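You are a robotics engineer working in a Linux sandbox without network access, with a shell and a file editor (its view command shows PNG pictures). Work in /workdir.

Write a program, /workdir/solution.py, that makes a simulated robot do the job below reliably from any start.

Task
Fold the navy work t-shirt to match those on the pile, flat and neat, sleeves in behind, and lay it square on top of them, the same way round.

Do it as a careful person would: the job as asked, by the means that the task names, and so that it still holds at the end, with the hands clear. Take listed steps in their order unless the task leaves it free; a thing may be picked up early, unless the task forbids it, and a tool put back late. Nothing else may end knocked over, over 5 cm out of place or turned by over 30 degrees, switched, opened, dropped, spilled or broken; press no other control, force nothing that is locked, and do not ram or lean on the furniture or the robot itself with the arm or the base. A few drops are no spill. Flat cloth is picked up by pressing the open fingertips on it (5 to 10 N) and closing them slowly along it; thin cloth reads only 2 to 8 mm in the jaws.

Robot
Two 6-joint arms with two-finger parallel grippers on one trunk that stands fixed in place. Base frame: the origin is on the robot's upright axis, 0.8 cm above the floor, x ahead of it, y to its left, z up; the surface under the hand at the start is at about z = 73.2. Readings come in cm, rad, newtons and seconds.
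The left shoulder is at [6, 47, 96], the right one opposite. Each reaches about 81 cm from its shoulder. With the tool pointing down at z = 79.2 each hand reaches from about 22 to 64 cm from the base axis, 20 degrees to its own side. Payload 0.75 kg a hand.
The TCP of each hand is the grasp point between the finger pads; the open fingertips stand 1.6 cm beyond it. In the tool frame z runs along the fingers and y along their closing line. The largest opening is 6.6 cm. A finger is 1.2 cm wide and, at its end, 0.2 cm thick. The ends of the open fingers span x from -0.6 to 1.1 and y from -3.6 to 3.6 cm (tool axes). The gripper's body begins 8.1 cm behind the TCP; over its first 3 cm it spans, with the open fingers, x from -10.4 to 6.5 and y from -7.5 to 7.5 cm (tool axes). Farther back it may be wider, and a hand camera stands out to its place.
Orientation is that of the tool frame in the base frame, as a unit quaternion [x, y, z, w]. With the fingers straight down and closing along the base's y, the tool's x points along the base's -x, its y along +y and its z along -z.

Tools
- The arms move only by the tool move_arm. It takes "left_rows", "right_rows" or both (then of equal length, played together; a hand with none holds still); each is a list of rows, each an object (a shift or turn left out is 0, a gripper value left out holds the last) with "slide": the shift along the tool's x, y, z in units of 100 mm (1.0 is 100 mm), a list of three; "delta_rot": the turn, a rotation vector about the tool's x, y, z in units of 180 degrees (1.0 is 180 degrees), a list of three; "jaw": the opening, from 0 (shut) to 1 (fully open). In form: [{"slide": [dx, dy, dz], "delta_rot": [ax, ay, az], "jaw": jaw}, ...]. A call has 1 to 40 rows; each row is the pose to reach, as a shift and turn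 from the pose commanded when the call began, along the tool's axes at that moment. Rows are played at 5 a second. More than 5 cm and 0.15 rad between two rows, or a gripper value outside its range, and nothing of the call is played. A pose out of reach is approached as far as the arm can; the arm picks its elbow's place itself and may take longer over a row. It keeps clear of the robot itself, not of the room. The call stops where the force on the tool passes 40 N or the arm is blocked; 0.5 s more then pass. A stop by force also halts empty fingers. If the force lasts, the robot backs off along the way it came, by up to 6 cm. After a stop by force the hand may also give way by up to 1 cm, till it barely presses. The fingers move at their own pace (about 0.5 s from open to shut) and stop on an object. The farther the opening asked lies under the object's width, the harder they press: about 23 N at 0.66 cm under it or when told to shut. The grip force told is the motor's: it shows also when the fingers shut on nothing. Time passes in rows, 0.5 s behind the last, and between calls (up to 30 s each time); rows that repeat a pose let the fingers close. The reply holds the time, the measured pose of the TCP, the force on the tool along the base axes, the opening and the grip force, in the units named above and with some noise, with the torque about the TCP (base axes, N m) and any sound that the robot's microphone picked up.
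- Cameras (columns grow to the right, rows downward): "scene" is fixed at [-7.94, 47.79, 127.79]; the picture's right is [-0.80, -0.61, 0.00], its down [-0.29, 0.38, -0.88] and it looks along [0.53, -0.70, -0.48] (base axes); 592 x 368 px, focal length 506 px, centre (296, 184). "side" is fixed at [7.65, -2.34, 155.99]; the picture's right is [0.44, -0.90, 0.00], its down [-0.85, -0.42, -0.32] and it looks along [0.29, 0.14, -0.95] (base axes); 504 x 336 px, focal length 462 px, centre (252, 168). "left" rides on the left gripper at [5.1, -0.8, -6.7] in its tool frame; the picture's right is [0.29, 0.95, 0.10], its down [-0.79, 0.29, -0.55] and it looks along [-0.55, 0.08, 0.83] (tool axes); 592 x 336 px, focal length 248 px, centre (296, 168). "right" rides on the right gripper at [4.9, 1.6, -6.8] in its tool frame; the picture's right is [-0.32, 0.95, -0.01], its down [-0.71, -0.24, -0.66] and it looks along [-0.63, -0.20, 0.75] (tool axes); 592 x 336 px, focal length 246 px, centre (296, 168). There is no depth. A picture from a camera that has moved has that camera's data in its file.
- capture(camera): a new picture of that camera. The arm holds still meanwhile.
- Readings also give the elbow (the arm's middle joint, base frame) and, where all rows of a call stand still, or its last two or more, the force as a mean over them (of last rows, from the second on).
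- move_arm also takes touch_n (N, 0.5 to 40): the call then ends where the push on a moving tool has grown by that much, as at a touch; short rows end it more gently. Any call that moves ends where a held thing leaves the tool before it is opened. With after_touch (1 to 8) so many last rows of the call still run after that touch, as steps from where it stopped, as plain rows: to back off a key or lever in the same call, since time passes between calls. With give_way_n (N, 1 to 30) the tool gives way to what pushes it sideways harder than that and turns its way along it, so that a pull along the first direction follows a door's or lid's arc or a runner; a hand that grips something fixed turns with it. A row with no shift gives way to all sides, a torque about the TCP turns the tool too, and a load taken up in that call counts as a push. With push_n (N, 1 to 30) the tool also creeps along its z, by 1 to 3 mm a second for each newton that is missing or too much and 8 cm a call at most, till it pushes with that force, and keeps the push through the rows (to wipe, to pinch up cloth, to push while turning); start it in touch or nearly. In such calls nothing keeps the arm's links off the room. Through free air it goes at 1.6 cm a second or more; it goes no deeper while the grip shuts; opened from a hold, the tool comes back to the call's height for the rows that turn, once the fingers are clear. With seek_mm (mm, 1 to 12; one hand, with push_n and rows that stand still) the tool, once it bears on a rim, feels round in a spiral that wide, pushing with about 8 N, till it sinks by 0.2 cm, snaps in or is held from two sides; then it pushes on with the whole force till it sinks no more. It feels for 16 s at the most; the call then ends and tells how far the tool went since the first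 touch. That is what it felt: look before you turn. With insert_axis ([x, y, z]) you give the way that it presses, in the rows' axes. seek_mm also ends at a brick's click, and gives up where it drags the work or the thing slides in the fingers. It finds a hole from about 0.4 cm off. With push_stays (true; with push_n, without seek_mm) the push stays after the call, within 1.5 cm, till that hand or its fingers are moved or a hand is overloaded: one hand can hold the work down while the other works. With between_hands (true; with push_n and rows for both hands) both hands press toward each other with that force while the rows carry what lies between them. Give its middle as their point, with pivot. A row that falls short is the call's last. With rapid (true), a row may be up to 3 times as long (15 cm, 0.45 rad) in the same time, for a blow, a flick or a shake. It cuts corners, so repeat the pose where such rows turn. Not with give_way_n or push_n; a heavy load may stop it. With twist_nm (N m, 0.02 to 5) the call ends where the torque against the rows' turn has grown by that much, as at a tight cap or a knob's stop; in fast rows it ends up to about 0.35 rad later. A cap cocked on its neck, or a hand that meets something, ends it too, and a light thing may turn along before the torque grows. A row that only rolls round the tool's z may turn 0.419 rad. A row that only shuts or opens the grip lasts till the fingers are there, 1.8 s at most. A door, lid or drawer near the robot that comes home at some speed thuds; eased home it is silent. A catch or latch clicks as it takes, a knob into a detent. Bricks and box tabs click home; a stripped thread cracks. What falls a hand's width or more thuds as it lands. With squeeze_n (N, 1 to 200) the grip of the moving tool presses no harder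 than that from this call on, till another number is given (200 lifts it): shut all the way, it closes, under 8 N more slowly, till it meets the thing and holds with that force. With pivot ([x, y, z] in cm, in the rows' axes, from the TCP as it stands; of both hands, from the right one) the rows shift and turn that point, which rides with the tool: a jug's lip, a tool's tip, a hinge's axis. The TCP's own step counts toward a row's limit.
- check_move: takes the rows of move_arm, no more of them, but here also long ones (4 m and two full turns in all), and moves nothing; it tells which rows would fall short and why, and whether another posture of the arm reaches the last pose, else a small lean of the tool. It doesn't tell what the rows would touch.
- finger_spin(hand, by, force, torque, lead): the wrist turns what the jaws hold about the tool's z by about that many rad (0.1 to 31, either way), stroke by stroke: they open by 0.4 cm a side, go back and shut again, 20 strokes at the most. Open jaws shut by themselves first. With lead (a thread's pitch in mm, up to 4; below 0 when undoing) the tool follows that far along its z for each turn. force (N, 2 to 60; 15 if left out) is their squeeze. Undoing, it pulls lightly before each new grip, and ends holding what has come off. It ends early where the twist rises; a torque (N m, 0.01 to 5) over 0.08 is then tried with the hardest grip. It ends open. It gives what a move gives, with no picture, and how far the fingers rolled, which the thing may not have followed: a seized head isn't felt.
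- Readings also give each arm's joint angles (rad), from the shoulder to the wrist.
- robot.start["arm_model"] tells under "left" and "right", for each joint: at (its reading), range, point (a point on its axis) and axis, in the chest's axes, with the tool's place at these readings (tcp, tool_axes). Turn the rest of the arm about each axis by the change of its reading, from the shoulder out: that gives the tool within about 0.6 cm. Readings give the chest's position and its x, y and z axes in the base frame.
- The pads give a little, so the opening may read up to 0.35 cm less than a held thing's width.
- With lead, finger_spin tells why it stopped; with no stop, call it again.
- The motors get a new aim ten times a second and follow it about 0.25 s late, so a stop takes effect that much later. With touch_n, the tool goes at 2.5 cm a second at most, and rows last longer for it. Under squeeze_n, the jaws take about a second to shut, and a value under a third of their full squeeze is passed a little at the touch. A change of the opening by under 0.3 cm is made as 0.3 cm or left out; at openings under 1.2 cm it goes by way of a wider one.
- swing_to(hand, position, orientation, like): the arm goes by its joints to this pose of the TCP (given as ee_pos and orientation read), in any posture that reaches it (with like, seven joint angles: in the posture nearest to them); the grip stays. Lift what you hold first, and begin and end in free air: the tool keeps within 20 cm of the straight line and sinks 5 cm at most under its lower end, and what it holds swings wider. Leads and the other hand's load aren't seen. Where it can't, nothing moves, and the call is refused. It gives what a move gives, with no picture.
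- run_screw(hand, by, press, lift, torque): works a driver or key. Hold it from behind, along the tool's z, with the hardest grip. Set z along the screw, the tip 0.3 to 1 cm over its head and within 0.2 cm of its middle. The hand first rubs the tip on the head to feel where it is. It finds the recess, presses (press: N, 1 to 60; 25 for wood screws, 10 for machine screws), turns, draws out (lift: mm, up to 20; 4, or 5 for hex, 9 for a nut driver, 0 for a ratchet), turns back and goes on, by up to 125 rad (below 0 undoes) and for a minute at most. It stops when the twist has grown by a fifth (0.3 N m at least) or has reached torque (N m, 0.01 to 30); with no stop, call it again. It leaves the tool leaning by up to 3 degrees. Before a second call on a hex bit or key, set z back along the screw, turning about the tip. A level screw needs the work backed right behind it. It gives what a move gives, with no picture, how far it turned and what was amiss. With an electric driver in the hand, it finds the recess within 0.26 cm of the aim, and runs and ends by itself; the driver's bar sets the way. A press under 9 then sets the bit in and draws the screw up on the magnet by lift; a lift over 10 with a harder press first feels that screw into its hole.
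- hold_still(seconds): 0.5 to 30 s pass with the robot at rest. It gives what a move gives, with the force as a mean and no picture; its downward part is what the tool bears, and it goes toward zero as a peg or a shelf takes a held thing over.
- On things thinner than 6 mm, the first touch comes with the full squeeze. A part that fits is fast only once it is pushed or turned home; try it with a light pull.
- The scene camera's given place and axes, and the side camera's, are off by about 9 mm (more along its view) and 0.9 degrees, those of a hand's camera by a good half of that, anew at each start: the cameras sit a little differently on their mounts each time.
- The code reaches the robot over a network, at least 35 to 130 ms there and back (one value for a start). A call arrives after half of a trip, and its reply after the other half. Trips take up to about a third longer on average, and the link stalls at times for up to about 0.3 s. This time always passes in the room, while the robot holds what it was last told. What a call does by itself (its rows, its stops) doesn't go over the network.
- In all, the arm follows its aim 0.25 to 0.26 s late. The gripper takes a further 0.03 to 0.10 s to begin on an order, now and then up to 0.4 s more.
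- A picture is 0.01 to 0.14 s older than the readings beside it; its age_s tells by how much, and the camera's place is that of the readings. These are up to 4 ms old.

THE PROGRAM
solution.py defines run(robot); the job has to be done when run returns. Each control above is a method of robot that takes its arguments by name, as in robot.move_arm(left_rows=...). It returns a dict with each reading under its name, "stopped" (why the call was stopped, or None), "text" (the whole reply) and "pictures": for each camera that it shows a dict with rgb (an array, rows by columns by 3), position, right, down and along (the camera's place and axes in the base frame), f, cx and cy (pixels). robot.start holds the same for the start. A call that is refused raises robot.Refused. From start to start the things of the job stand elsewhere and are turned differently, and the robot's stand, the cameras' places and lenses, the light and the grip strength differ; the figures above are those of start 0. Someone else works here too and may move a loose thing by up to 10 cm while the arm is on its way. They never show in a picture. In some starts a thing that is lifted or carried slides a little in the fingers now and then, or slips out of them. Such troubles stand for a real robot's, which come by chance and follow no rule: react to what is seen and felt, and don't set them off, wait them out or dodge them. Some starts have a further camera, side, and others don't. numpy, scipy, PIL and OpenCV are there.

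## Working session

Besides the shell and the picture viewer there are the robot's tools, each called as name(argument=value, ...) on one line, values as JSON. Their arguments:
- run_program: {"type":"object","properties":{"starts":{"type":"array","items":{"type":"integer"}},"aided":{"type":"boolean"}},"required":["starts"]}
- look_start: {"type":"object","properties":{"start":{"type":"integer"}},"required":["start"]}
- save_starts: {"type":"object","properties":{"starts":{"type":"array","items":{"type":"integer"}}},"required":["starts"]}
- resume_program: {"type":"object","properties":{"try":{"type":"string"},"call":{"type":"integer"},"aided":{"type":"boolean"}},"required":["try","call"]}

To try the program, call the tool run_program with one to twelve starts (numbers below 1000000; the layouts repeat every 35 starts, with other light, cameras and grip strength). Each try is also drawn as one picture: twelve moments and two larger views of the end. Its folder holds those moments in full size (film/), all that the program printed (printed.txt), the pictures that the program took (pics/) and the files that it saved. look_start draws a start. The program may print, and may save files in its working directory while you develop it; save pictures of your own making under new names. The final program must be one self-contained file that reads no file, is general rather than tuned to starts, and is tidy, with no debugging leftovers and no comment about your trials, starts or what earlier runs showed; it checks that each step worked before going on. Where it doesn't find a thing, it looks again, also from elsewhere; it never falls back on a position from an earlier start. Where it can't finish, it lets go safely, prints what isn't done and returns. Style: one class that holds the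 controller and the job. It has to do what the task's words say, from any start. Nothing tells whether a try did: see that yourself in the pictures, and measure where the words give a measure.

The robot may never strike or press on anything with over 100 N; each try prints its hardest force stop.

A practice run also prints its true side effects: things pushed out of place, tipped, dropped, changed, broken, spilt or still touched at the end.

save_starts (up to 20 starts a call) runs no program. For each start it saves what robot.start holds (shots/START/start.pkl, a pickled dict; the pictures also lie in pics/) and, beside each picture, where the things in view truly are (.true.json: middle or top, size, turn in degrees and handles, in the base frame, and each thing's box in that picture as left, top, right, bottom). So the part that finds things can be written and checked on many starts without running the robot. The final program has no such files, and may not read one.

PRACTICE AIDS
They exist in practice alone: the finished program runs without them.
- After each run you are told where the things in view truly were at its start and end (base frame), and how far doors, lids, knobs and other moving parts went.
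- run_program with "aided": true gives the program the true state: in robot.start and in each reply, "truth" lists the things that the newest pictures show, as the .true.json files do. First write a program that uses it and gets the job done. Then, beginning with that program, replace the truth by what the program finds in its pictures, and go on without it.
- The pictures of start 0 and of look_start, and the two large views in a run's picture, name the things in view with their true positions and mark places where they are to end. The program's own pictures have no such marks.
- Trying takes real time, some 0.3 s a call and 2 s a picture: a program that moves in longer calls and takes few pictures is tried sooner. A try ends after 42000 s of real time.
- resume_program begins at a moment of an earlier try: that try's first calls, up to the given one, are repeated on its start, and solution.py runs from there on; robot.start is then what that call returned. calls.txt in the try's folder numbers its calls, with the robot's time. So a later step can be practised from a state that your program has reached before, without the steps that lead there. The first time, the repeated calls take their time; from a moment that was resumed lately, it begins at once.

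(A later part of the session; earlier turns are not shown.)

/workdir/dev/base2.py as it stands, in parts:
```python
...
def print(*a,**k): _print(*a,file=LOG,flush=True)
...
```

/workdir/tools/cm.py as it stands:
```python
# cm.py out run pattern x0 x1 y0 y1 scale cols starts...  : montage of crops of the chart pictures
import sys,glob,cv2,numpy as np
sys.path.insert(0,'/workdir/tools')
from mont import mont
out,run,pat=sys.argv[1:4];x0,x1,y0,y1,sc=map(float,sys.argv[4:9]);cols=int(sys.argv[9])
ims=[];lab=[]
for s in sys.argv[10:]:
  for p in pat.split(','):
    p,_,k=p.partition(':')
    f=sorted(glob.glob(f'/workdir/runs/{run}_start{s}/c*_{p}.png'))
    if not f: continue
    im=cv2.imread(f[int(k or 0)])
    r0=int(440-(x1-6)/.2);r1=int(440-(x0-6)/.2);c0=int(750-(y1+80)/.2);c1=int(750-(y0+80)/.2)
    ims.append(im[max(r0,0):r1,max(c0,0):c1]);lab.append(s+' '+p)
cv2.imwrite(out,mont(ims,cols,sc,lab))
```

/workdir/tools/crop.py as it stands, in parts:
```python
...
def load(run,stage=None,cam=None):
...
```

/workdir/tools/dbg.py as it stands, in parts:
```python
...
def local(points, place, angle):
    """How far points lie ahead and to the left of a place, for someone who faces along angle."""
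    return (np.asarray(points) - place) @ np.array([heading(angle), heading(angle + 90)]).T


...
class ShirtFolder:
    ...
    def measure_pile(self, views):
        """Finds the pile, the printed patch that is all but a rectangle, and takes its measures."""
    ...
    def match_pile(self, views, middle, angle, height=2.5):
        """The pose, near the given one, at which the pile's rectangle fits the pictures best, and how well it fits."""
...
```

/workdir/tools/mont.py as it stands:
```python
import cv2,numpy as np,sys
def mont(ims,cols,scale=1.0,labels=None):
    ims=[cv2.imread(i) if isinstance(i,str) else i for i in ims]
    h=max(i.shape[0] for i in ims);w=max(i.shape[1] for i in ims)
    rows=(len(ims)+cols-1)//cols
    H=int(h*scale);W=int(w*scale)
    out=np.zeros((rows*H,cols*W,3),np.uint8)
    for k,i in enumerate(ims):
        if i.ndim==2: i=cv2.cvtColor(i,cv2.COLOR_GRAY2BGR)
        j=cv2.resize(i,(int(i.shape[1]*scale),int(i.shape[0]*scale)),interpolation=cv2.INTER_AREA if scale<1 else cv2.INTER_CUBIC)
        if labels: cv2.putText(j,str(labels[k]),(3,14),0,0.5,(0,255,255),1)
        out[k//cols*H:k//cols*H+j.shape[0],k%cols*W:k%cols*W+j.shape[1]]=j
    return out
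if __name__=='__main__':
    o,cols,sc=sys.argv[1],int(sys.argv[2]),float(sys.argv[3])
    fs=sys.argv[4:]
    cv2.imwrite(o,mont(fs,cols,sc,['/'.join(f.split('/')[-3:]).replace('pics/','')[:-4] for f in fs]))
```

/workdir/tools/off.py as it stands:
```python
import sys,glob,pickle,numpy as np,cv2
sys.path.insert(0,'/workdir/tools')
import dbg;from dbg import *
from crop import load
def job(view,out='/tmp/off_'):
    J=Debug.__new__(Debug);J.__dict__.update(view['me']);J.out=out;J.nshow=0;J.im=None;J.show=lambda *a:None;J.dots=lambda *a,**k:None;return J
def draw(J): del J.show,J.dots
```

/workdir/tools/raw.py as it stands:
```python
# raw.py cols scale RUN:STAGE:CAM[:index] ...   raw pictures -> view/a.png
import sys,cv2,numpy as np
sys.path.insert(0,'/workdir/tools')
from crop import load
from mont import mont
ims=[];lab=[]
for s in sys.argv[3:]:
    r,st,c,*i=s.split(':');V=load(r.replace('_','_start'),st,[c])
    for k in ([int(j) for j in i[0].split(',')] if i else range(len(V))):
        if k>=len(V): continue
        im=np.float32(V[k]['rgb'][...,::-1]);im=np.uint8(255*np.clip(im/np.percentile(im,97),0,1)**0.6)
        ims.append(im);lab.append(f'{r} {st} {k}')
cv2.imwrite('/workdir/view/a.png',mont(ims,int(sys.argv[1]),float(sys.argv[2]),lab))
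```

```bash
cd /workdir && cat > /tmp/t.py <<'E'
import sys;sys.path.insert(0,'/workdir/tools')
from off import *
import dbg
dbg.log=lambda *a:None
for s in (5,3,30,9,2,26):
    S=load(f'024_start{s}','survey',['right']);F=load(f'024_start{s}','fetch',['right'])
    J=job(F[0]);J.measure_pile(S)
    for v in F[:4]:
        p=v['things']['fold'];c=np.array(p['centre'][:2]);a=p['yaw']+90
        m,ang,fit=J.match_pile([v],c+(5,-6),a+15)
        print(s,local(m,c,a),'%.1f fit %.2f'%(ang-a,fit))
E
python3 /tmp/t.py
```

```text
5 [-1.   -0.34] -1.0 fit 1.21
5 [-1.   -0.34] 0.9 fit 1.14
5 [-0.71 -0.47] 0.0 fit 1.17
5 [-0.82 -0.66] -0.6 fit 1.26
3 [-0.83 -0.36] 0.4 fit 0.99
3 [-0.48 -0.37] -0.7 fit 0.62
3 [-0.43  0.17] -1.4 fit 0.09
3 [-0.43  0.17] -1.4 fit 0.10
30 [-1.25 -0.39] 2.1 fit 1.04
30 [-0.74 -0.15] -0.4 fit 0.63
30 [-0.68 -0.34] -0.4 fit 0.69
30 [-1.07 -0.26] -1.6 fit 0.85
9 [-0.25 -0.2 ] -1.1 fit 1.19
9 [-0.14  0.04] -1.3 fit 1.26
9 [-0.45  0.47] 0.3 fit 1.20
9 [-0.52  0.27] -1.0 fit 1.19
2 [-0.2  -0.73] -3.4 fit 1.04
2 [-0.11 -0.4 ] -0.6 fit 1.25
2 [-0.1 -0.1] 0.2 fit 1.31
26 [-0.28  0.51] -0.1 fit 1.00
26 [-0.45  0.37] -1.0 fit 1.11
26 [-0.62  0.37] 0.9 fit 1.12
26 [-0.58  0.63] 0.5 fit 1.06
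```

run_program(starts=[5,3,26,9,30,28,21,2,1,7,10,23], aided=true)

```text
start 5: the program ran to its end; ended at 176 s after 113 calls; force stops 0; side effects: none; picture: runs/025_start5/film.png
truly, at the start (base frame, cm): navy work t-shirt middle [47.8, 12.5, 75.1], its own corners (two of the hem, then the upper outer ends) [[32.1, 0.7, 73.6], [36.1, 30.1, 73.8], [59.4, 33.8, 73.8], [46.3, -6.5, 75.8]], the middle of its top edge [61.5, 13.4, 74.2], 31% lying open
truly, at the end (base frame, cm): navy work t-shirt middle [52.3, -32.4, 78.7], its own corners (two of the hem, then the upper outer ends) [[60.8, -32.2, 77.9], [60.8, -35.5, 78.7], [56.6, -31.0, 79.8], [62.6, -34.8, 77.4]], the middle of its top edge [71.9, -39.3, 77.5], 31% lying open; folded work t-shirt middle [55.5, -32.6, 76.3], turned -94.0 degrees; folded work t-shirt middle [55.5, -33.4, 74.3], turned -99.0 degrees

start 3: the program ran to its end; ended at 200 s after 111 calls; force stops 0; side effects: none; picture: runs/025_start3/film.png
truly, at the start (base frame, cm): navy work t-shirt middle [35.2, 6.4, 75.3], its own corners (two of the hem, then the upper outer ends) [[22.8, -8.9, 73.7], [19.6, 20.6, 74.0], [41.2, 29.9, 74.0], [38.4, -12.5, 76.0]], the middle of its top edge [48.3, 10.5, 74.4], 32% lying open; folded work t-shirt middle [49.1, -37.3, 76.5], turned -84.0 degrees; folded work t-shirt middle [49.8, -37.9, 74.5], turned -86.0 degrees
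truly, at the end (base frame, cm): navy work t-shirt middle [45.3, -38.5, 78.7], its own corners (two of the hem, then the upper outer ends) [[57.7, -32.0, 77.7], [58.3, -43.7, 77.7], [50.1, -36.0, 78.1], [55.2, -38.5, 77.7]], the middle of its top edge [63.4, -38.5, 77.7], 29% lying open; folded work t-shirt middle [46.7, -40.5, 76.5], turned -85.0 degrees; folded work t-shirt middle [47.4, -41.3, 74.5], turned -87.0 degrees

start 26: the program ran to its end; ended at 109 s after 81 calls; force stops 0; side effects: work pile was pushed out of place; picture: runs/025_start26/film.png
truly, at the start (base frame, cm): navy work t-shirt middle [38.3, 3.0, 75.1], its own corners (two of the hem, then the upper outer ends) [[27.3, -13.3, 73.5], [21.4, 15.8, 73.8], [42.1, 27.0, 73.8], [43.2, -15.4, 75.8]], the middle of its top edge [50.9, 8.4, 74.2], 32% lying open; folded work t-shirt middle [41.8, -41.3, 76.3], turned -89.0 degrees; folded work t-shirt middle [42.4, -42.1, 74.2], turned -92.0 degrees
truly, at the end (base frame, cm): navy work t-shirt middle [51.5, 9.0, 74.6], its own corners (two of the hem, then the upper outer ends) [[52.5, -4.0, 74.6], [29.2, 22.4, 73.5], [36.9, 30.7, 73.5], [55.4, -7.6, 77.8]], the middle of its top edge [38.5, 6.9, 77.2], 37% lying open; folded work t-shirt middle [48.2, -20.6, 76.3], turned -137.0 degrees; folded work t-shirt middle [47.2, -20.8, 74.2], turned -140.0 degrees
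Not done: the right hand cannot reach [35. 20.]

start 9: the program ran to its end; ended at 215 s after 123 calls; force stops 0; side effects: none; picture: runs/025_start9/film.png
truly, at the start (base frame, cm): navy work t-shirt middle [41.7, 12.8, 74.9], its own corners (two of the hem, then the upper outer ends) [[34.5, -5.5, 73.4], [22.4, 21.6, 73.6], [40.2, 37.0, 73.7], [50.4, -4.1, 75.6]], the middle of its top edge [52.8, 20.8, 74.0], 32% lying open; folded work t-shirt middle [52.0, -32.7, 76.1], turned -82.0 degrees; folded work t-shirt middle [52.5, -33.0, 74.1], turned -84.0 degrees
truly, at the end (base frame, cm): navy work t-shirt middle [45.4, -32.2, 78.3], its own corners (two of the hem, then the upper outer ends) [[51.5, -28.3, 77.7], [55.1, -34.8, 78.0], [52.0, -27.7, 77.9], [56.1, -29.0, 77.3]], the middle of its top edge [66.2, -33.2, 77.9], 32% lying open; folded work t-shirt middle [49.3, -32.6, 76.1], turned -82.0 degrees; folded work t-shirt middle [49.6, -33.2, 74.1], turned -82.0 degrees

start 30: the program ran to its end; ended at 209 s after 121 calls; force stops 0; side effects: none; picture: runs/025_start30/film.png
truly, at the start (base frame, cm): navy work t-shirt middle [46.3, 2.4, 75.4], its own corners (two of the hem, then the upper outer ends) [[33.7, -12.7, 73.8], [30.8, 16.9, 74.1], [52.6, 25.9, 74.1], [49.2, -16.4, 76.1]], the middle of its top edge [59.4, 6.5, 74.5], 32% lying open; folded work t-shirt middle [46.8, -39.6, 76.6], turned -102.0 degrees; folded work t-shirt middle [47.0, -40.8, 74.6], turned -105.0 degrees
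truly, at the end (base frame, cm): navy work t-shirt middle [42.2, -38.7, 79.0], its own corners (two of the hem, then the upper outer ends) [[51.0, -39.4, 78.2], [52.4, -42.5, 77.8], [46.5, -38.1, 79.0], [51.6, -37.6, 77.7]], the middle of its top edge [60.0, -47.5, 77.8], 30% lying open; folded work t-shirt middle [45.5, -39.3, 76.6], turned -101.0 degrees; folded work t-shirt middle [45.5, -40.9, 74.6], turned -104.0 degrees

start 28: the program ran to its end; ended at 118 s after 85 calls; force stops 0; side effects: work pile was pushed out of place; picture: runs/025_start28/film.png
truly, at the start (base frame, cm): navy work t-shirt middle [46.7, -12.2, 75.8], its own corners (two of the hem, then the upper outer ends) [[33.5, -26.8, 74.2], [31.8, 2.8, 74.5], [53.9, 11.0, 74.5], [48.9, -31.2, 76.5]], the middle of its top edge [59.9, -8.7, 74.9], 31% lying open; folded work t-shirt middle [52.9, -52.0, 77.0], turned -70.0 degrees; folded work t-shirt middle [53.2, -53.1, 74.9], turned -73.0 degrees
truly, at the end (base frame, cm): navy work t-shirt middle [55.9, 6.1, 75.3], its own corners (two of the hem, then the upper outer ends) [[50.0, -1.8, 74.5], [36.8, 21.1, 74.2], [41.6, 25.8, 77.2], [61.7, -18.3, 74.9]], the middle of its top edge [47.9, 2.4, 76.2], 35% lying open; punch comb middle [61.0, 56.0, 77.6], turned -91.0 degrees; folded work t-shirt middle [47.9, -21.9, 77.0], turned -144.0 degrees; folded work t-shirt middle [46.6, -22.3, 74.9], turned -146.0 degrees; punch comb middle [61.1, 60.8, 77.7], turned -91.0 degrees
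Not done: the right hand cannot reach [39. 22.]

start 21: the program ran to its end; ended at 206 s after 116 calls; force stops 0; side effects: none; picture: runs/025_start21/film.png
truly, at the start (base frame, cm): navy work t-shirt middle [36.2, -8.9, 74.9], its own corners (two of the hem, then the upper outer ends) [[23.5, -23.9, 73.4], [20.9, 5.7, 73.6], [42.7, 14.5, 73.6], [39.0, -27.8, 75.6]], the middle of its top edge [49.3, -5.0, 74.0], 32% lying open; folded work t-shirt middle [50.0, -52.6, 76.1], turned -96.0 degrees
truly, at the end (base frame, cm): navy work t-shirt middle [47.3, -53.0, 78.3], its own corners (two of the hem, then the upper outer ends) [[61.1, -45.1, 78.3], [56.7, -59.8, 78.2], [51.4, -53.5, 77.5], [56.8, -52.4, 77.2]], the middle of its top edge [65.2, -61.5, 77.3], 32% lying open; folded work t-shirt middle [48.7, -53.9, 76.1], turned -99.0 degrees; folded work t-shirt middle [49.0, -53.4, 74.1], turned -102.0 degrees; punch comb middle [49.0, 58.1, 76.7], turned -91.0 degrees

start 2: the program ran to its end; ended at 32 s after 39 calls; force stops 1, the hardest at 48 N; side effects: work pile is still touched; picture: runs/025_start2/film.png
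truly, at the start (base frame, cm): navy work t-shirt middle [32.5, 6.1, 76.3], its own corners (two of the hem, then the upper outer ends) [[17.5, -6.7, 74.8], [19.6, 22.9, 75.0], [42.6, 28.2, 75.0], [32.2, -13.0, 77.0]], the middle of its top edge [46.0, 7.9, 75.4], 32% lying open; folded work t-shirt middle [44.6, -46.4, 77.5], turned -89.0 degrees; folded work t-shirt middle [45.2, -47.4, 75.5], turned -91.0 degrees
truly, at the end (base frame, cm): navy work t-shirt middle [32.5, 6.1, 76.3], its own corners (two of the hem, then the upper outer ends) [[17.5, -6.7, 74.8], [19.6, 22.9, 75.0], [42.6, 28.2, 75.0], [32.2, -13.0, 77.0]], the middle of its top edge [46.0, 7.9, 75.4], 32% lying open; folded work t-shirt middle [44.6, -46.3, 77.4], turned -88.0 degrees; folded work t-shirt middle [45.2, -47.4, 75.5], turned -91.0 degrees; punch comb middle [39.9, 65.4, 78.1], turned -87.0 degrees; punch comb middle [39.6, 70.2, 78.2], turned -87.0 degrees
Not done: a move ended early (stopped in row 1 (right hand): the force on the tool passed its limit at 48 N (the readings are from after the stop); the commanded pose is now the measured one)

start 1: the program ran to its end; ended at 188 s after 113 calls; force stops 0; side effects: none; picture: runs/025_start1/film.png
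truly, at the start (base frame, cm): navy work t-shirt middle [46.6, 5.2, 75.3], its own corners (two of the hem, then the upper outer ends) [[31.0, -6.8, 73.7], [34.7, 22.6, 74.0], [57.9, 26.7, 74.0], [45.4, -13.8, 76.0]], the middle of its top edge [60.3, 6.3, 74.4], 32% lying open
truly, at the end (base frame, cm): navy work t-shirt middle [58.7, -39.4, 78.6], its own corners (two of the hem, then the upper outer ends) [[72.4, -27.2, 77.6], [73.9, -43.7, 77.9], [60.2, -37.0, 78.0], [67.9, -37.3, 77.7]], the middle of its top edge [76.4, -40.2, 77.9], 29% lying open; folded work t-shirt middle [61.3, -39.4, 76.5], turned -84.0 degrees; folded work t-shirt middle [62.6, -39.1, 74.4], turned -85.0 degrees

start 7: the program ran to its end; ended at 207 s after 127 calls; force stops 0; side effects: none; picture: runs/025_start7/film.png
truly, at the start (base frame, cm): navy work t-shirt middle [35.0, -2.1, 75.8], its own corners (two of the hem, then the upper outer ends) [[19.8, -14.7, 74.2], [22.4, 14.9, 74.5], [45.5, 19.7, 74.5], [34.4, -21.2, 76.5]], the middle of its top edge [48.6, -0.6, 74.9], 32% lying open; folded work t-shirt middle [44.1, -50.1, 77.0], turned -86.0 degrees; folded work t-shirt middle [44.5, -50.1, 75.0], turned -89.0 degrees
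truly, at the end (base frame, cm): navy work t-shirt middle [36.3, -47.1, 79.2], its own corners (two of the hem, then the upper outer ends) [[41.3, -44.0, 78.6], [35.5, -40.8, 79.3], [42.6, -47.1, 78.1], [49.2, -44.7, 78.4]], the middle of its top edge [58.0, -52.9, 78.3], 33% lying open; folded work t-shirt middle [40.3, -49.4, 77.0], turned -83.0 degrees; folded work t-shirt middle [40.4, -49.7, 75.0], turned -86.0 degrees

start 10: the program ran to its end; ended at 179 s after 110 calls; force stops 0; side effects: none; picture: runs/025_start10/film.png
truly, at the start (base frame, cm): navy work t-shirt middle [48.0, 0.9, 74.8], its own corners (two of the hem, then the upper outer ends) [[30.6, -8.3, 73.3], [39.1, 20.2, 73.5], [62.7, 20.2, 73.6], [43.6, -17.6, 75.5]], the middle of its top edge [61.6, -0.3, 73.9], 31% lying open; folded work t-shirt middle [53.2, -44.4, 76.0], turned -94.0 degrees; folded work t-shirt middle [53.7, -45.6, 74.0], turned -96.0 degrees
truly, at the end (base frame, cm): navy work t-shirt middle [49.6, -44.3, 78.2], its own corners (two of the hem, then the upper outer ends) [[62.6, -37.7, 77.2], [62.0, -52.5, 77.9], [53.4, -44.6, 77.5], [56.5, -46.1, 77.1]], the middle of its top edge [67.7, -48.5, 77.2], 29% lying open; folded work t-shirt middle [52.8, -45.7, 76.0], turned -96.0 degrees; folded work t-shirt middle [53.1, -47.0, 74.0], turned -99.0 degrees

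start 23: the program ran to its end; ended at 129 s after 88 calls; force stops 0; side effects: work pile was pushed out of place; picture: runs/025_start23/film.png
truly, at the start (base frame, cm): navy work t-shirt middle [44.5, -7.0, 76.3], its own corners (two of the hem, then the upper outer ends) [[29.7, -19.9, 74.8], [31.4, 9.7, 75.0], [54.3, 15.2, 75.0], [44.5, -26.0, 77.0]], the middle of its top edge [58.1, -5.0, 75.4], 32% lying open; folded work t-shirt middle [46.6, -46.5, 77.5], turned -108.0 degrees; folded work t-shirt middle [46.7, -47.2, 75.5], turned -111.0 degrees
truly, at the end (base frame, cm): navy work t-shirt middle [53.0, 5.5, 76.0], its own corners (two of the hem, then the upper outer ends) [[52.4, -8.5, 74.8], [32.9, 22.2, 75.0], [38.6, 30.8, 75.4], [56.6, -16.8, 76.2]], the middle of its top edge [43.6, 0.4, 77.4], 38% lying open; folded work t-shirt middle [44.8, -23.9, 77.5], turned -153.0 degrees; punch comb middle [63.8, 57.5, 78.1], turned -96.0 degrees; folded work t-shirt middle [43.5, -24.0, 75.5], turned -155.0 degrees; punch comb middle [64.3, 62.3, 78.2], turned -96.0 degrees
Not done: the right hand cannot reach [35. 21.]
```

```bash
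cd /workdir; python3 tools/res.py 025; python3 tools/pk.py 4 $(for s in 5 3 9 30 21 1 7 10; do echo 025_$s:check:right:0 025_$s:check:right:1; done); cp view/a.png view/b.png; python3 tools/cm.py view/a.png 025 half:0,sides:0,sides:1 15 85 -35 50 0.7 6 5 3 26 9 30 28 21 1 7 10 23; for s in 5 3 26 9 30 28 21 1 7 10 23; do echo "--- $s"; grep -E "VAR|PINCH (half|sides)|^waist|^fold line" runs/025_start$s/log.txt | cut -c1-200; done
```

```text
   1 L 31.0 W 25.6 turn 10 mid [-2.2  0.9] top 4.6 neck [14.8 -2.3] hem [12.2 11.   1.1] [11.9 -5.4  1.4] slv [-1.   2.6] [6.6 1.5] 0.3
  10 L 31.8 W 27.6 turn 4 mid [-3.2  0.7] top 5.3 neck [15.4 -1.4] hem [8.9 9.  1.2] [10.  -5.9  1.9] slv [0.5 1.1] [ 3.8 -0. ] 0.3
  21 L 29.3 W 29.5 turn 0 mid [0.6 1.2] top 6.4 neck [17.6 -5.2] hem [10.8 10.4  2.2] [ 9.  -4.7  2.1] slv [2.7 0.6] [7.7 2.7] 0.32
   3 L 31.0 W 26.0 turn 4 mid [-0.4  1.1] top 5.8 neck [16.9 -0.2] hem [11.8  7.5  1.1] [11.3 -4.4  1.2] slv [3.9 4.2] [8.7 1.2] 0.29
  30 L 27.6 W 28.3 turn -1 mid [-2.2 -1. ] top 6.9 neck [15.8 -5.3] hem [5.3 0.9 1.6] [ 7.3 -2.   1.2] slv [0.9 1.2] [5.6 2.8] 0.3
   5 L 35.7 W 22.6 turn 7 mid [-1.4 -0.8] top 7.1 neck [16.8 -5.5] hem [5.3 0.9 1.6] [ 5.5 -2.5  2.5] slv [1.1 1.7] [ 7.3 -1.7] 0.31
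   7 L 32.7 W 29.2 turn -8 mid [0.2 1.7] top 6.0 neck [17.4 -6.4] hem [1.7 5.2 1.6] [-3.7  9.   2.3] slv [2.7 2. ] [9.4 3.3] 0.34
   9 L 29.7 W 28.7 turn 2 mid [-2.2  0.8] top 6.3 neck [16.7 -3. ] hem [2.8 3.9 1.6] [ 5.5 -3.1  1.9] slv [3.4 4.5] [7.2 2.6] 0.33
--- 5
VAR {'zig': 0, 'd': 31, 'tl': 2, 'tr': 3.5}
waist left hem -0.9 +-0.1 side -0.8 +-0.1 [42.35 26.9 ]
waist right hem -0.4 +-0.1 side 1.7 +-0.2 [ 39.08 -16.03]
PINCH half 0 {'left': 0.34, 'right': 0.34}
fold line [26.89  8.24] [59.86 29.31] [33.41 15.16] [59.9 19.7] axis 2.3 waist from tip [35.95 10.12]
fold line [27.74  7.4 ] [58.85 31.17] [33.22 15.17] [60.3  21.67] axis 10.4 waist from tip [37.11  8.15]
PINCH sides 0 {'left': 0.76, 'right': 0.34}
PINCH sides 1 {'right': 0.34}
PINCH sides 2 {'right': 0.53}
--- 3
VAR {'zig': 2.5, 'd': 32.3, 'tl': 2, 'tr': 3.5}
waist left hem 2.0 +-0.1 side -1.2 +-0.1 [43.35 26.31]
waist right hem 1.7 +-0.0 side 1.2 +-0.1 [ 39.39 -15.61]
PINCH half 0 {'left': 0.31, 'right': 0.33}
fold line [27.95  9.67] [59.96 28.94] [34.75 15.55] [59.1  18.41] axis -0.0 waist from tip [33.65  8.75]
fold line [30.48  7.54] [58.34 31.87] [36.4  14.31] [59.19 21.44] axis 7.9 waist from tip [32.86  9.8 ]
PINCH sides 0 {'left': 0.48, 'right': 0.62}
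--- 26
VAR {'zig': 0, 'd': 33.6, 'tl': 4, 'tr': 5}
waist left hem 1.2 +-0.0 side -0.8 +-0.2 [41.34 26.93]
waist right hem 0.4 +-0.1 side 0.5 +-0.1 [ 36.85 -14.68]
PINCH half 0 {'left': 0.34, 'right': 0.32}
fold line [28.8  12.94] [59.87 28.81] [34.75 20.33] [59.33 18.77] axis 7.0 waist from tip [33.5   2.09]
fold line [29.2  17.74] [57.19 33.73] [33.14 26.37] [59.02 23.88] axis 21.3 waist from tip [32.5  -5.11]
--- 9
VAR {'zig': 2.5, 'd': 31, 'tl': 4, 'tr': 5}
waist left hem 0.9 +-0.1 side -1.1 +-0.1 [43.57 26.4 ]
waist right hem 1.3 +-1.9 side 1.4 +-0.5 [ 40.32 -15.91]
PINCH half 0 {'left': 0.34, 'right': 0.38}
fold line [27.14  9.32] [60.86 27.57] [33.81 15.91] [59.1  17.43] axis 1.1 waist from tip [34.61  7.47]
fold line [28.63  8.41] [60.15 29.73] [34.63 15.61] [59.52 19.59] axis 6.6 waist from tip [34.48  7.53]
PINCH sides 0 {'left': 0.47, 'right': 0.34}
PINCH sides 1 {'right': 0.4}
PINCH sides 2 {'right': 0.4}
--- 30
VAR {'zig': 0, 'd': 32.3, 'tl': 2, 'tr': 3.5}
waist left hem 1.3 +-0.2 side -1.0 +-0.1 [44.23 26.58]
waist right hem 0.4 +-0.1 side 1.4 +-0.0 [ 39.54 -15.64]
PINCH half 0 {'left': 0.38, 'right': 0.32}
fold line [27.09  7.59] [60.71 28.98] [33.49 14.48] [59.49 18.88] axis 3.5 waist from tip [35.51  9.32]
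fold line [29.61  9.47] [58.23 32.7 ] [34.89 17.26] [58.54 22.5 ] axis 12.2 waist from tip [33.53  6.64]
PINCH sides 0 {'left': 0.59, 'right': 0.38}
PINCH sides 1 {'right': 0.42}
PINCH sides 2 {'right': 0.49}
--- 28
VAR {'zig': 2.5, 'd': 33.6, 'tl': 2, 'tr': 3.5}
waist left hem 1.2 +-0.0 side -1.0 +-0.1 [42.79 26.94]
waist right hem 1.9 +-0.1 side 1.0 +-0.1 [ 39.79 -15.01]
PINCH half 0 {'left': 0.33, 'right': 0.33}
fold line [33.62 14.36] [62.49 28.57] [39.4 22. ] [62.27 18.66] axis 8.1 waist from tip [31.47  0.2 ]
fold line [33.81 17.05] [61.9  30.74] [38.77 25.24] [62.95 20.94] axis 14.1 waist from tip [31.72 -3.29]
--- 21
VAR {'zig': 0, 'd': 31, 'tl': 4, 'tr': 5}
waist left hem 0.4 +-0.1 side -1.1 +-0.8 [43.12 26.44]
waist right hem 0.7 +-0.1 side 1.6 +-0.1 [ 39.65 -16.06]
PINCH half 0 {'left': 0.42, 'right': 0.42}
fold line [27.65  7.1 ] [60.29 28.15] [34.06 14.09] [59.54 18.14] axis 3.3 waist from tip [34.98  9.18]
fold line [28.82  6.4 ] [59.56 30.34] [34.32 14.13] [59.86 20.41] axis 10.4 waist from tip [35.55  8.18]
PINCH sides 0 {'left': 0.63, 'right': 0.39}
PINCH sides 1 {'right': 0.45}
PINCH sides 2 {'right': 0.6}
--- 1
VAR {'zig': 0, 'd': 33.6, 'tl': 2, 'tr': 3.5}
waist left hem -0.1 +-0.1 side -0.8 +-0.0 [41.54 27.35]
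waist right hem -0.4 +-0.1 side 0.9 +-0.1 [ 37.56 -14.71]
PINCH half 0 {'left': 0.42, 'right': 0.42}
fold line [30.7   9.25] [61.93 28.57] [36.52 16.6 ] [61.72 18.47] axis 8.1 waist from tip [34.51  4.77]
fold line [31.09  8.92] [61.39 30.13] [36.6  16.51] [61.76 20.1 ] axis 10.5 waist from tip [34.7   5.42]
PINCH sides 0 {'left': 0.67, 'right': 0.81}
--- 7
VAR {'zig': 2.5, 'd': 31, 'tl': 2, 'tr': 3.5}
waist left hem 1.3 +-0.1 side -1.6 +-0.1 [43.9  25.91]
waist right hem 0.3 +-0.1 side 1.7 +-0.1 [ 39.25 -16.1 ]
PINCH half 0 {'left': 0.37, 'right': 0.41}
fold line [26.85  7.7 ] [61.08 28.47] [33.65 14.21] [59.91 18.61] axis 0.0 waist from tip [35.56 10.92]
fold line [27.69  6.99] [60.35 30.14] [33.79 14.17] [60.51 20.17] axis 5.9 waist from tip [36.5   9.76]
PINCH sides 0 {'left': 0.67, 'right': 0.33}
PINCH sides 1 {'right': 0.44}
PINCH sides 2 {'right': 0.44}
--- 10
VAR {'zig': 0, 'd': 32.3, 'tl': 4, 'tr': 5}
waist left hem -0.3 +-0.1 side -0.8 +-0.1 [42.62 26.92]
waist right hem -0.1 +-0.1 side 1.6 +-0.1 [ 39.11 -15.76]
PINCH half 0 {'left': 0.52, 'right': 0.38}
fold line [27.43  8.41] [60.34 29.02] [33.26 15.76] [59.33 18.74] axis 8.1 waist from tip [35.53  5.75]
fold line [28.88  7.66] [59.74 30.74] [34.2  15.38] [59.75 20.53] axis 11.9 waist from tip [35.36  6.22]
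PINCH sides 0 {'left': 0.67, 'right': 0.46}
PINCH sides 1 {'right': 0.52}
--- 23
VAR {'zig': 2.5, 'd': 33.6, 'tl': 4, 'tr': 5}
waist left hem 0.9 +-0.1 side -1.5 +-0.2 [42.48 26.32]
waist right hem 1.5 +-0.1 side 1.6 +-0.1 [ 39.34 -15.72]
PINCH half 0 {'left': 0.35, 'right': 0.17}
PINCH half 1 {'right': 0.42}
fold line [31.21 12.2 ] [54.39 32.72] [34.64 21.  ] [59.12 24.59] axis 24.8 waist from tip [33.03 -0.43]
fold line [31.41 12.89] [59.94 29.54] [37.21 20.35] [59.93 19.56] axis 8.1 waist from tip [31.68  2.56]
```

View /workdir/view/a.png

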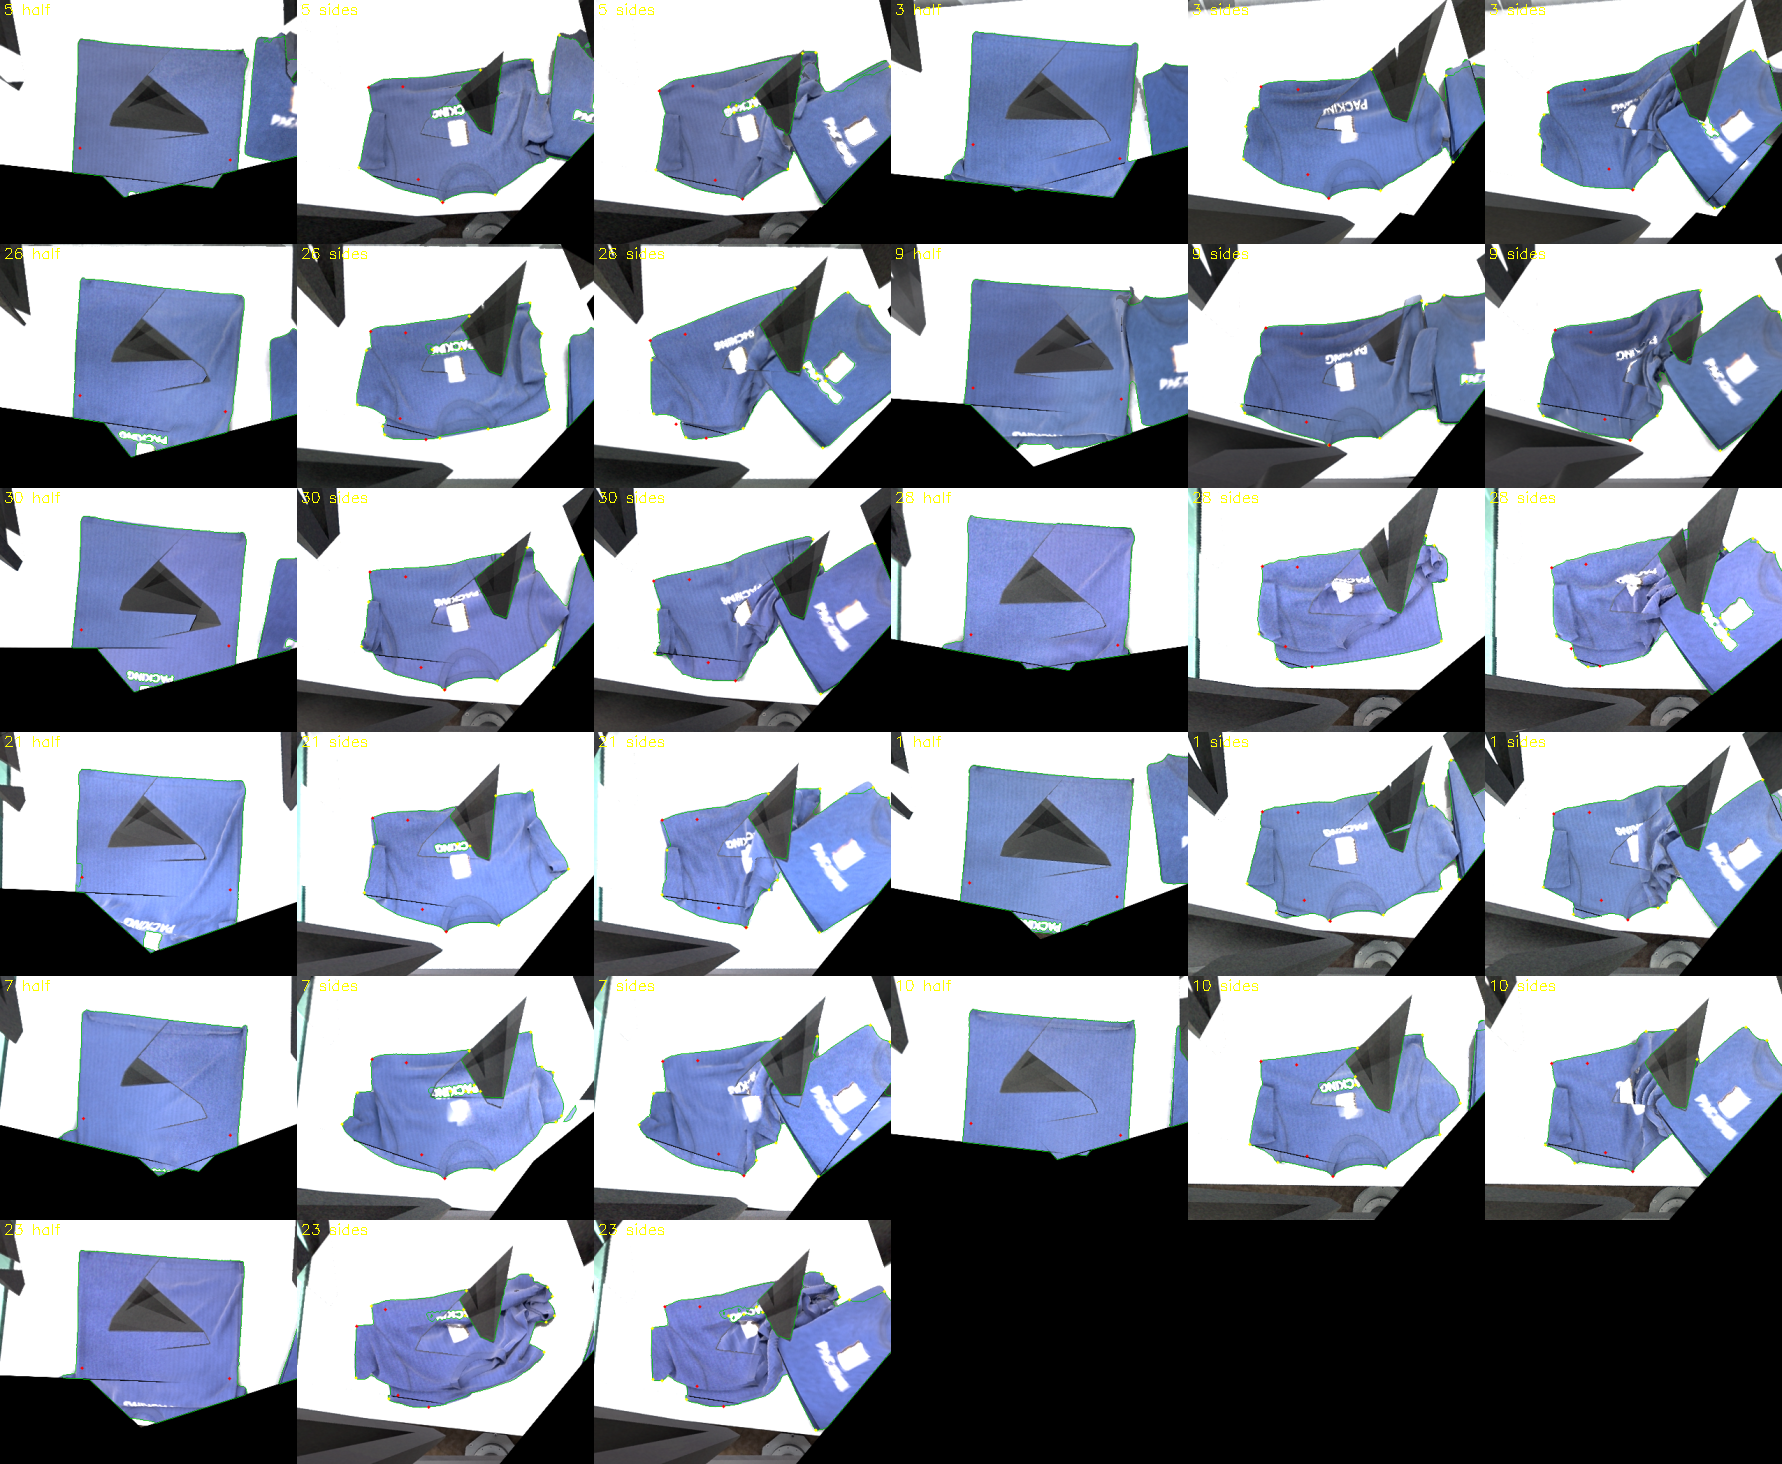

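View /workdir/view/b.png

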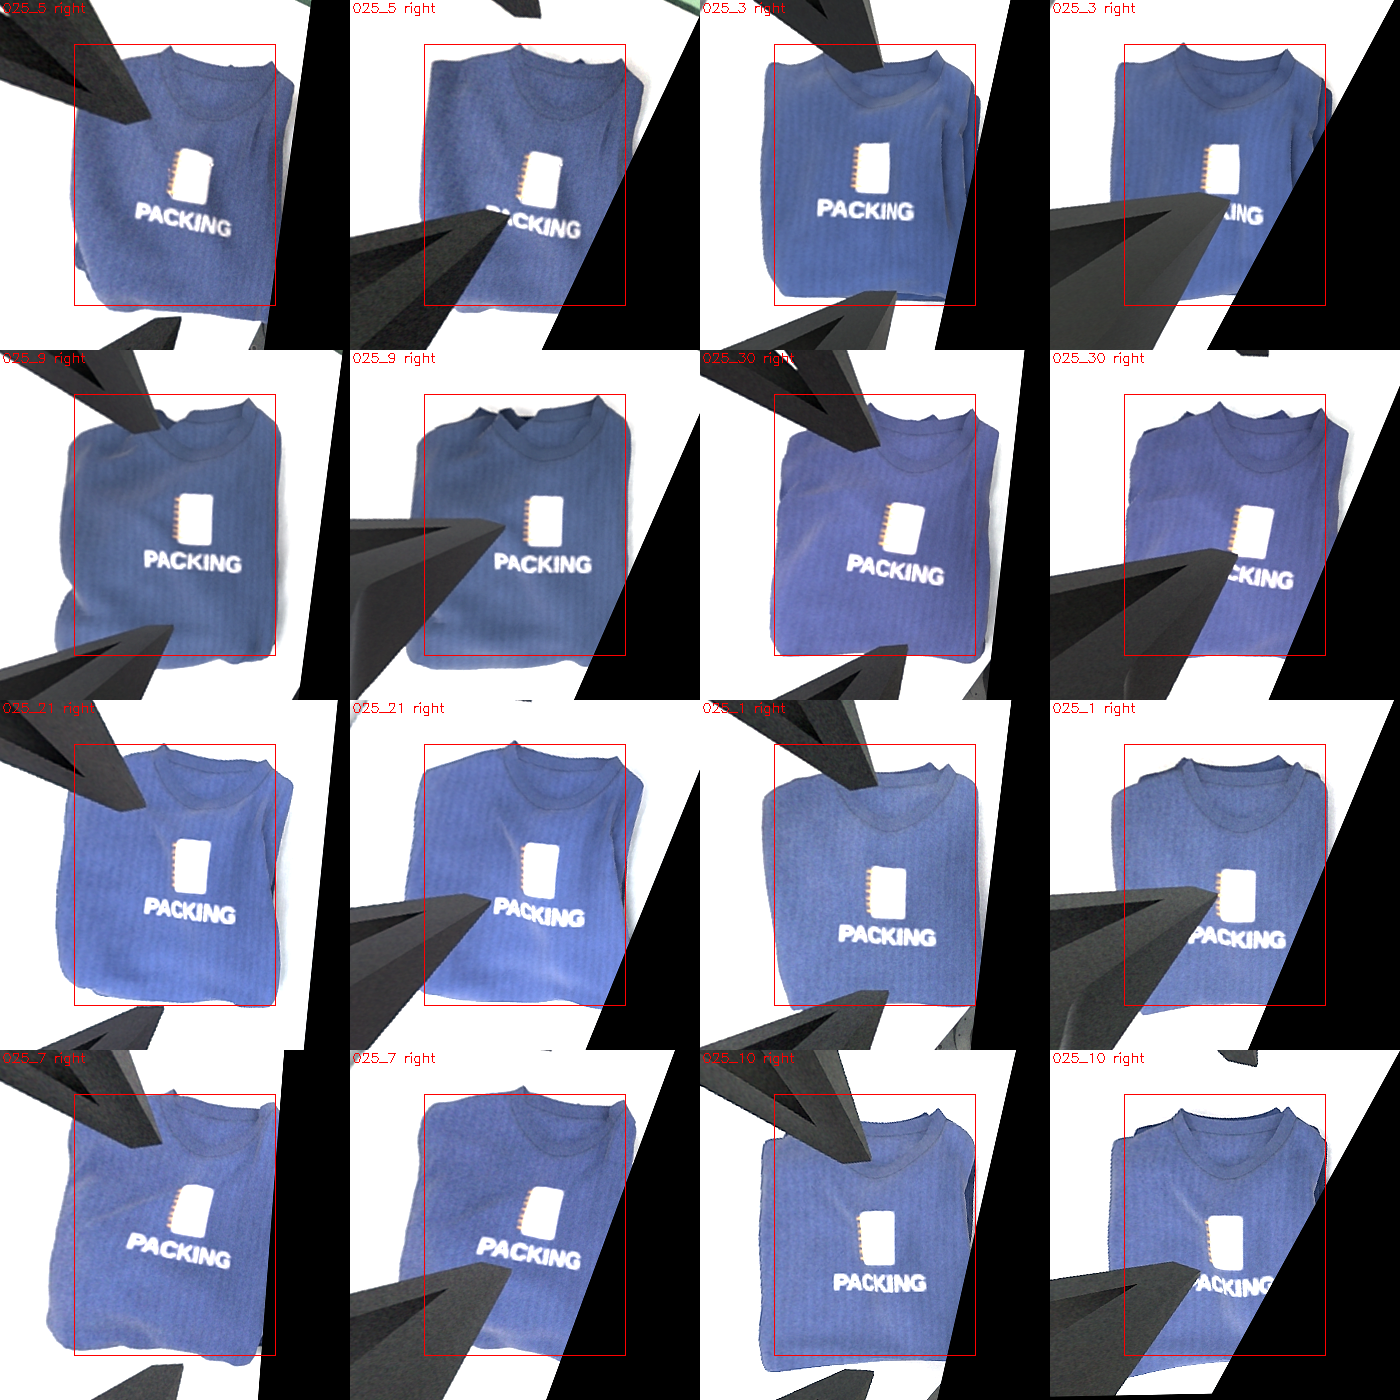

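```bash
cd /workdir && tail -n 12 runs/025_start2/log.txt | cut -c1-200; for s in 5 3 26 9 30 28 21 1 7 10 23; do grep -hE "^calibrated|^table" runs/025_start$s/log.txt | tr '\n' ' ' | cut -c1-170; echo; done; python3 tools/raw.py 4 0.9 025_5:half:side 025_3:half:side 025_26:half:side 025_9:half:side 025_30:half:side 025_28:half:side 025_28:half:scene 025_23:half:scene 025_26:half:scene 025_1:half:scene 025_7:half:scene 025_10:half:scene
```

```text
[ 14 t=18.4 #25] | r [ 34.1 -12.2 29.6] e=[ 0.1 -0.2 -0.8] ln=15 F=[-1 -1 0] w=6.59
[ 16 t=19.7 #27] | r [39.2 -8.3 18.6] e=[-0.3 -0.3 -0.9] ln=20 F=[-5 -5 -1] w=6.59
[ 17 t=21.2 #29] | r [ 41.8 -39.8 33.4] e=[ 0.3 0.2 -1. ] ln=15 F=[4 1 1] w=6.59
calibrated 1106 inliers 0.88 z [75.17 75.81 77.77]
pile (array([ 44.34, -46.49]), np.float64(0.4340439438819885)) [34.44 27.3 ] [-0.4  -0.54] 156
[ 32 t=26.9 #31] | r [ 36.2 -46.7 6.6] e=[-0.2 -0.1 -0. ] ln=0 F=[1 0 1] w=1.32
[ 33 t=28.1 #32] | r [ 36.4 -46.7 4.6] e=[-0.1 -0.2 -0.2] ln=0 F=[ 1 -1 1] w=1.32
[ 33 t=28.9 #33] | r [ 36.3 -46.6 4. ] e=[-0.1 -0.1 -0.1] ln=0 F=[ 1 -1 1] w=1.32
[ 34 t=29.6 #34] | r [ 36.4 -46.6 3.5] e=[-0.1 -0.1 -0.1] ln=0 F=[0 0 2] w=1.32
[ 35 t=30.4 #35] | r [ 36.4 -46.6 3.2] e=[-0.1 -0.1 0.2] ln=0 F=[0 0 4] w=1.32
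[ 37 t=31.6 #36] stopped in row 1 (right hand): the force on the tool passed its limit at 48 N (the readings are from after the stop); the commanded pose is now the measured one | r [ 36.5 -46.5 3.3] 
TROUBLE a move ended early (stopped in row 1 (right hand): the force on the tool passed its limit at 48 N (the readings are from after the stop); the commanded pose is now the measured one)
calibrated 1635 inliers 0.87 z [73.43 73.81 76.41] table 73.26084450874463 height 3.4594508663556667 edge [-0.06 23.97] heap [47.76 14.01] 

calibrated 1428 inliers 0.90 z [73.54 73.95 76.44] table 73.34054113459611 height 3.4711293771039493 edge [ 0.01 16.55] heap [34.9   7.99] 

calibrated 2076 inliers 0.90 z [72.94 73.56 75.95] table 73.25205130935743 height 3.592379590739469 edge [-0.   17.42] heap [38.87  4.82] 

calibrated 2025 inliers 0.90 z [73.7  74.42 76.52] table 73.25762993239924 height 3.604265512557319 edge [-0.04 18.3 ] heap [41.61 14.18] 

calibrated 1736 inliers 0.90 z [74.03 74.44 76.84] table 73.69562732790018 height 3.5216628324729555 edge [ 0.08 23.88] heap [45.66  3.75] 

calibrated 1486 inliers 0.88 z [74.31 74.91 77.27] table 74.01280465796337 height 3.755759987589485 edge [ 0.01 27.29] heap [ 46.32 -10.39] 

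calibrated 1440 inliers 0.90 z [73.03 73.54 76.05] table 73.5207962324101 height 3.6698147851064675 edge [-0.   16.64] heap [36.03 -7.08] 

calibrated 1931 inliers 0.89 z [73.72 74.25 76.57] table 73.43184739467424 height 3.793375979938844 edge [ 0.08 27.22] heap [47.19  6.26] 

calibrated 1635 inliers 0.89 z [74.5  74.95 77.13] table 74.00374738923391 height 3.6293098730486832 edge [ 0.08 18.86] heap [35.57 -0.62] 

calibrated 1853 inliers 0.91 z [73.81 74.26 76.5 ] table 73.13087972317852 height 3.6700839278153268 edge [ 0.01 24.89] heap [48.64  2.58] 

calibrated 1872 inliers 0.89 z [74.52 74.98 77.36] table 74.51926648605641 height 3.500679827263099 edge [ 0.11 24.69] heap [44.67 -5.33] 
```

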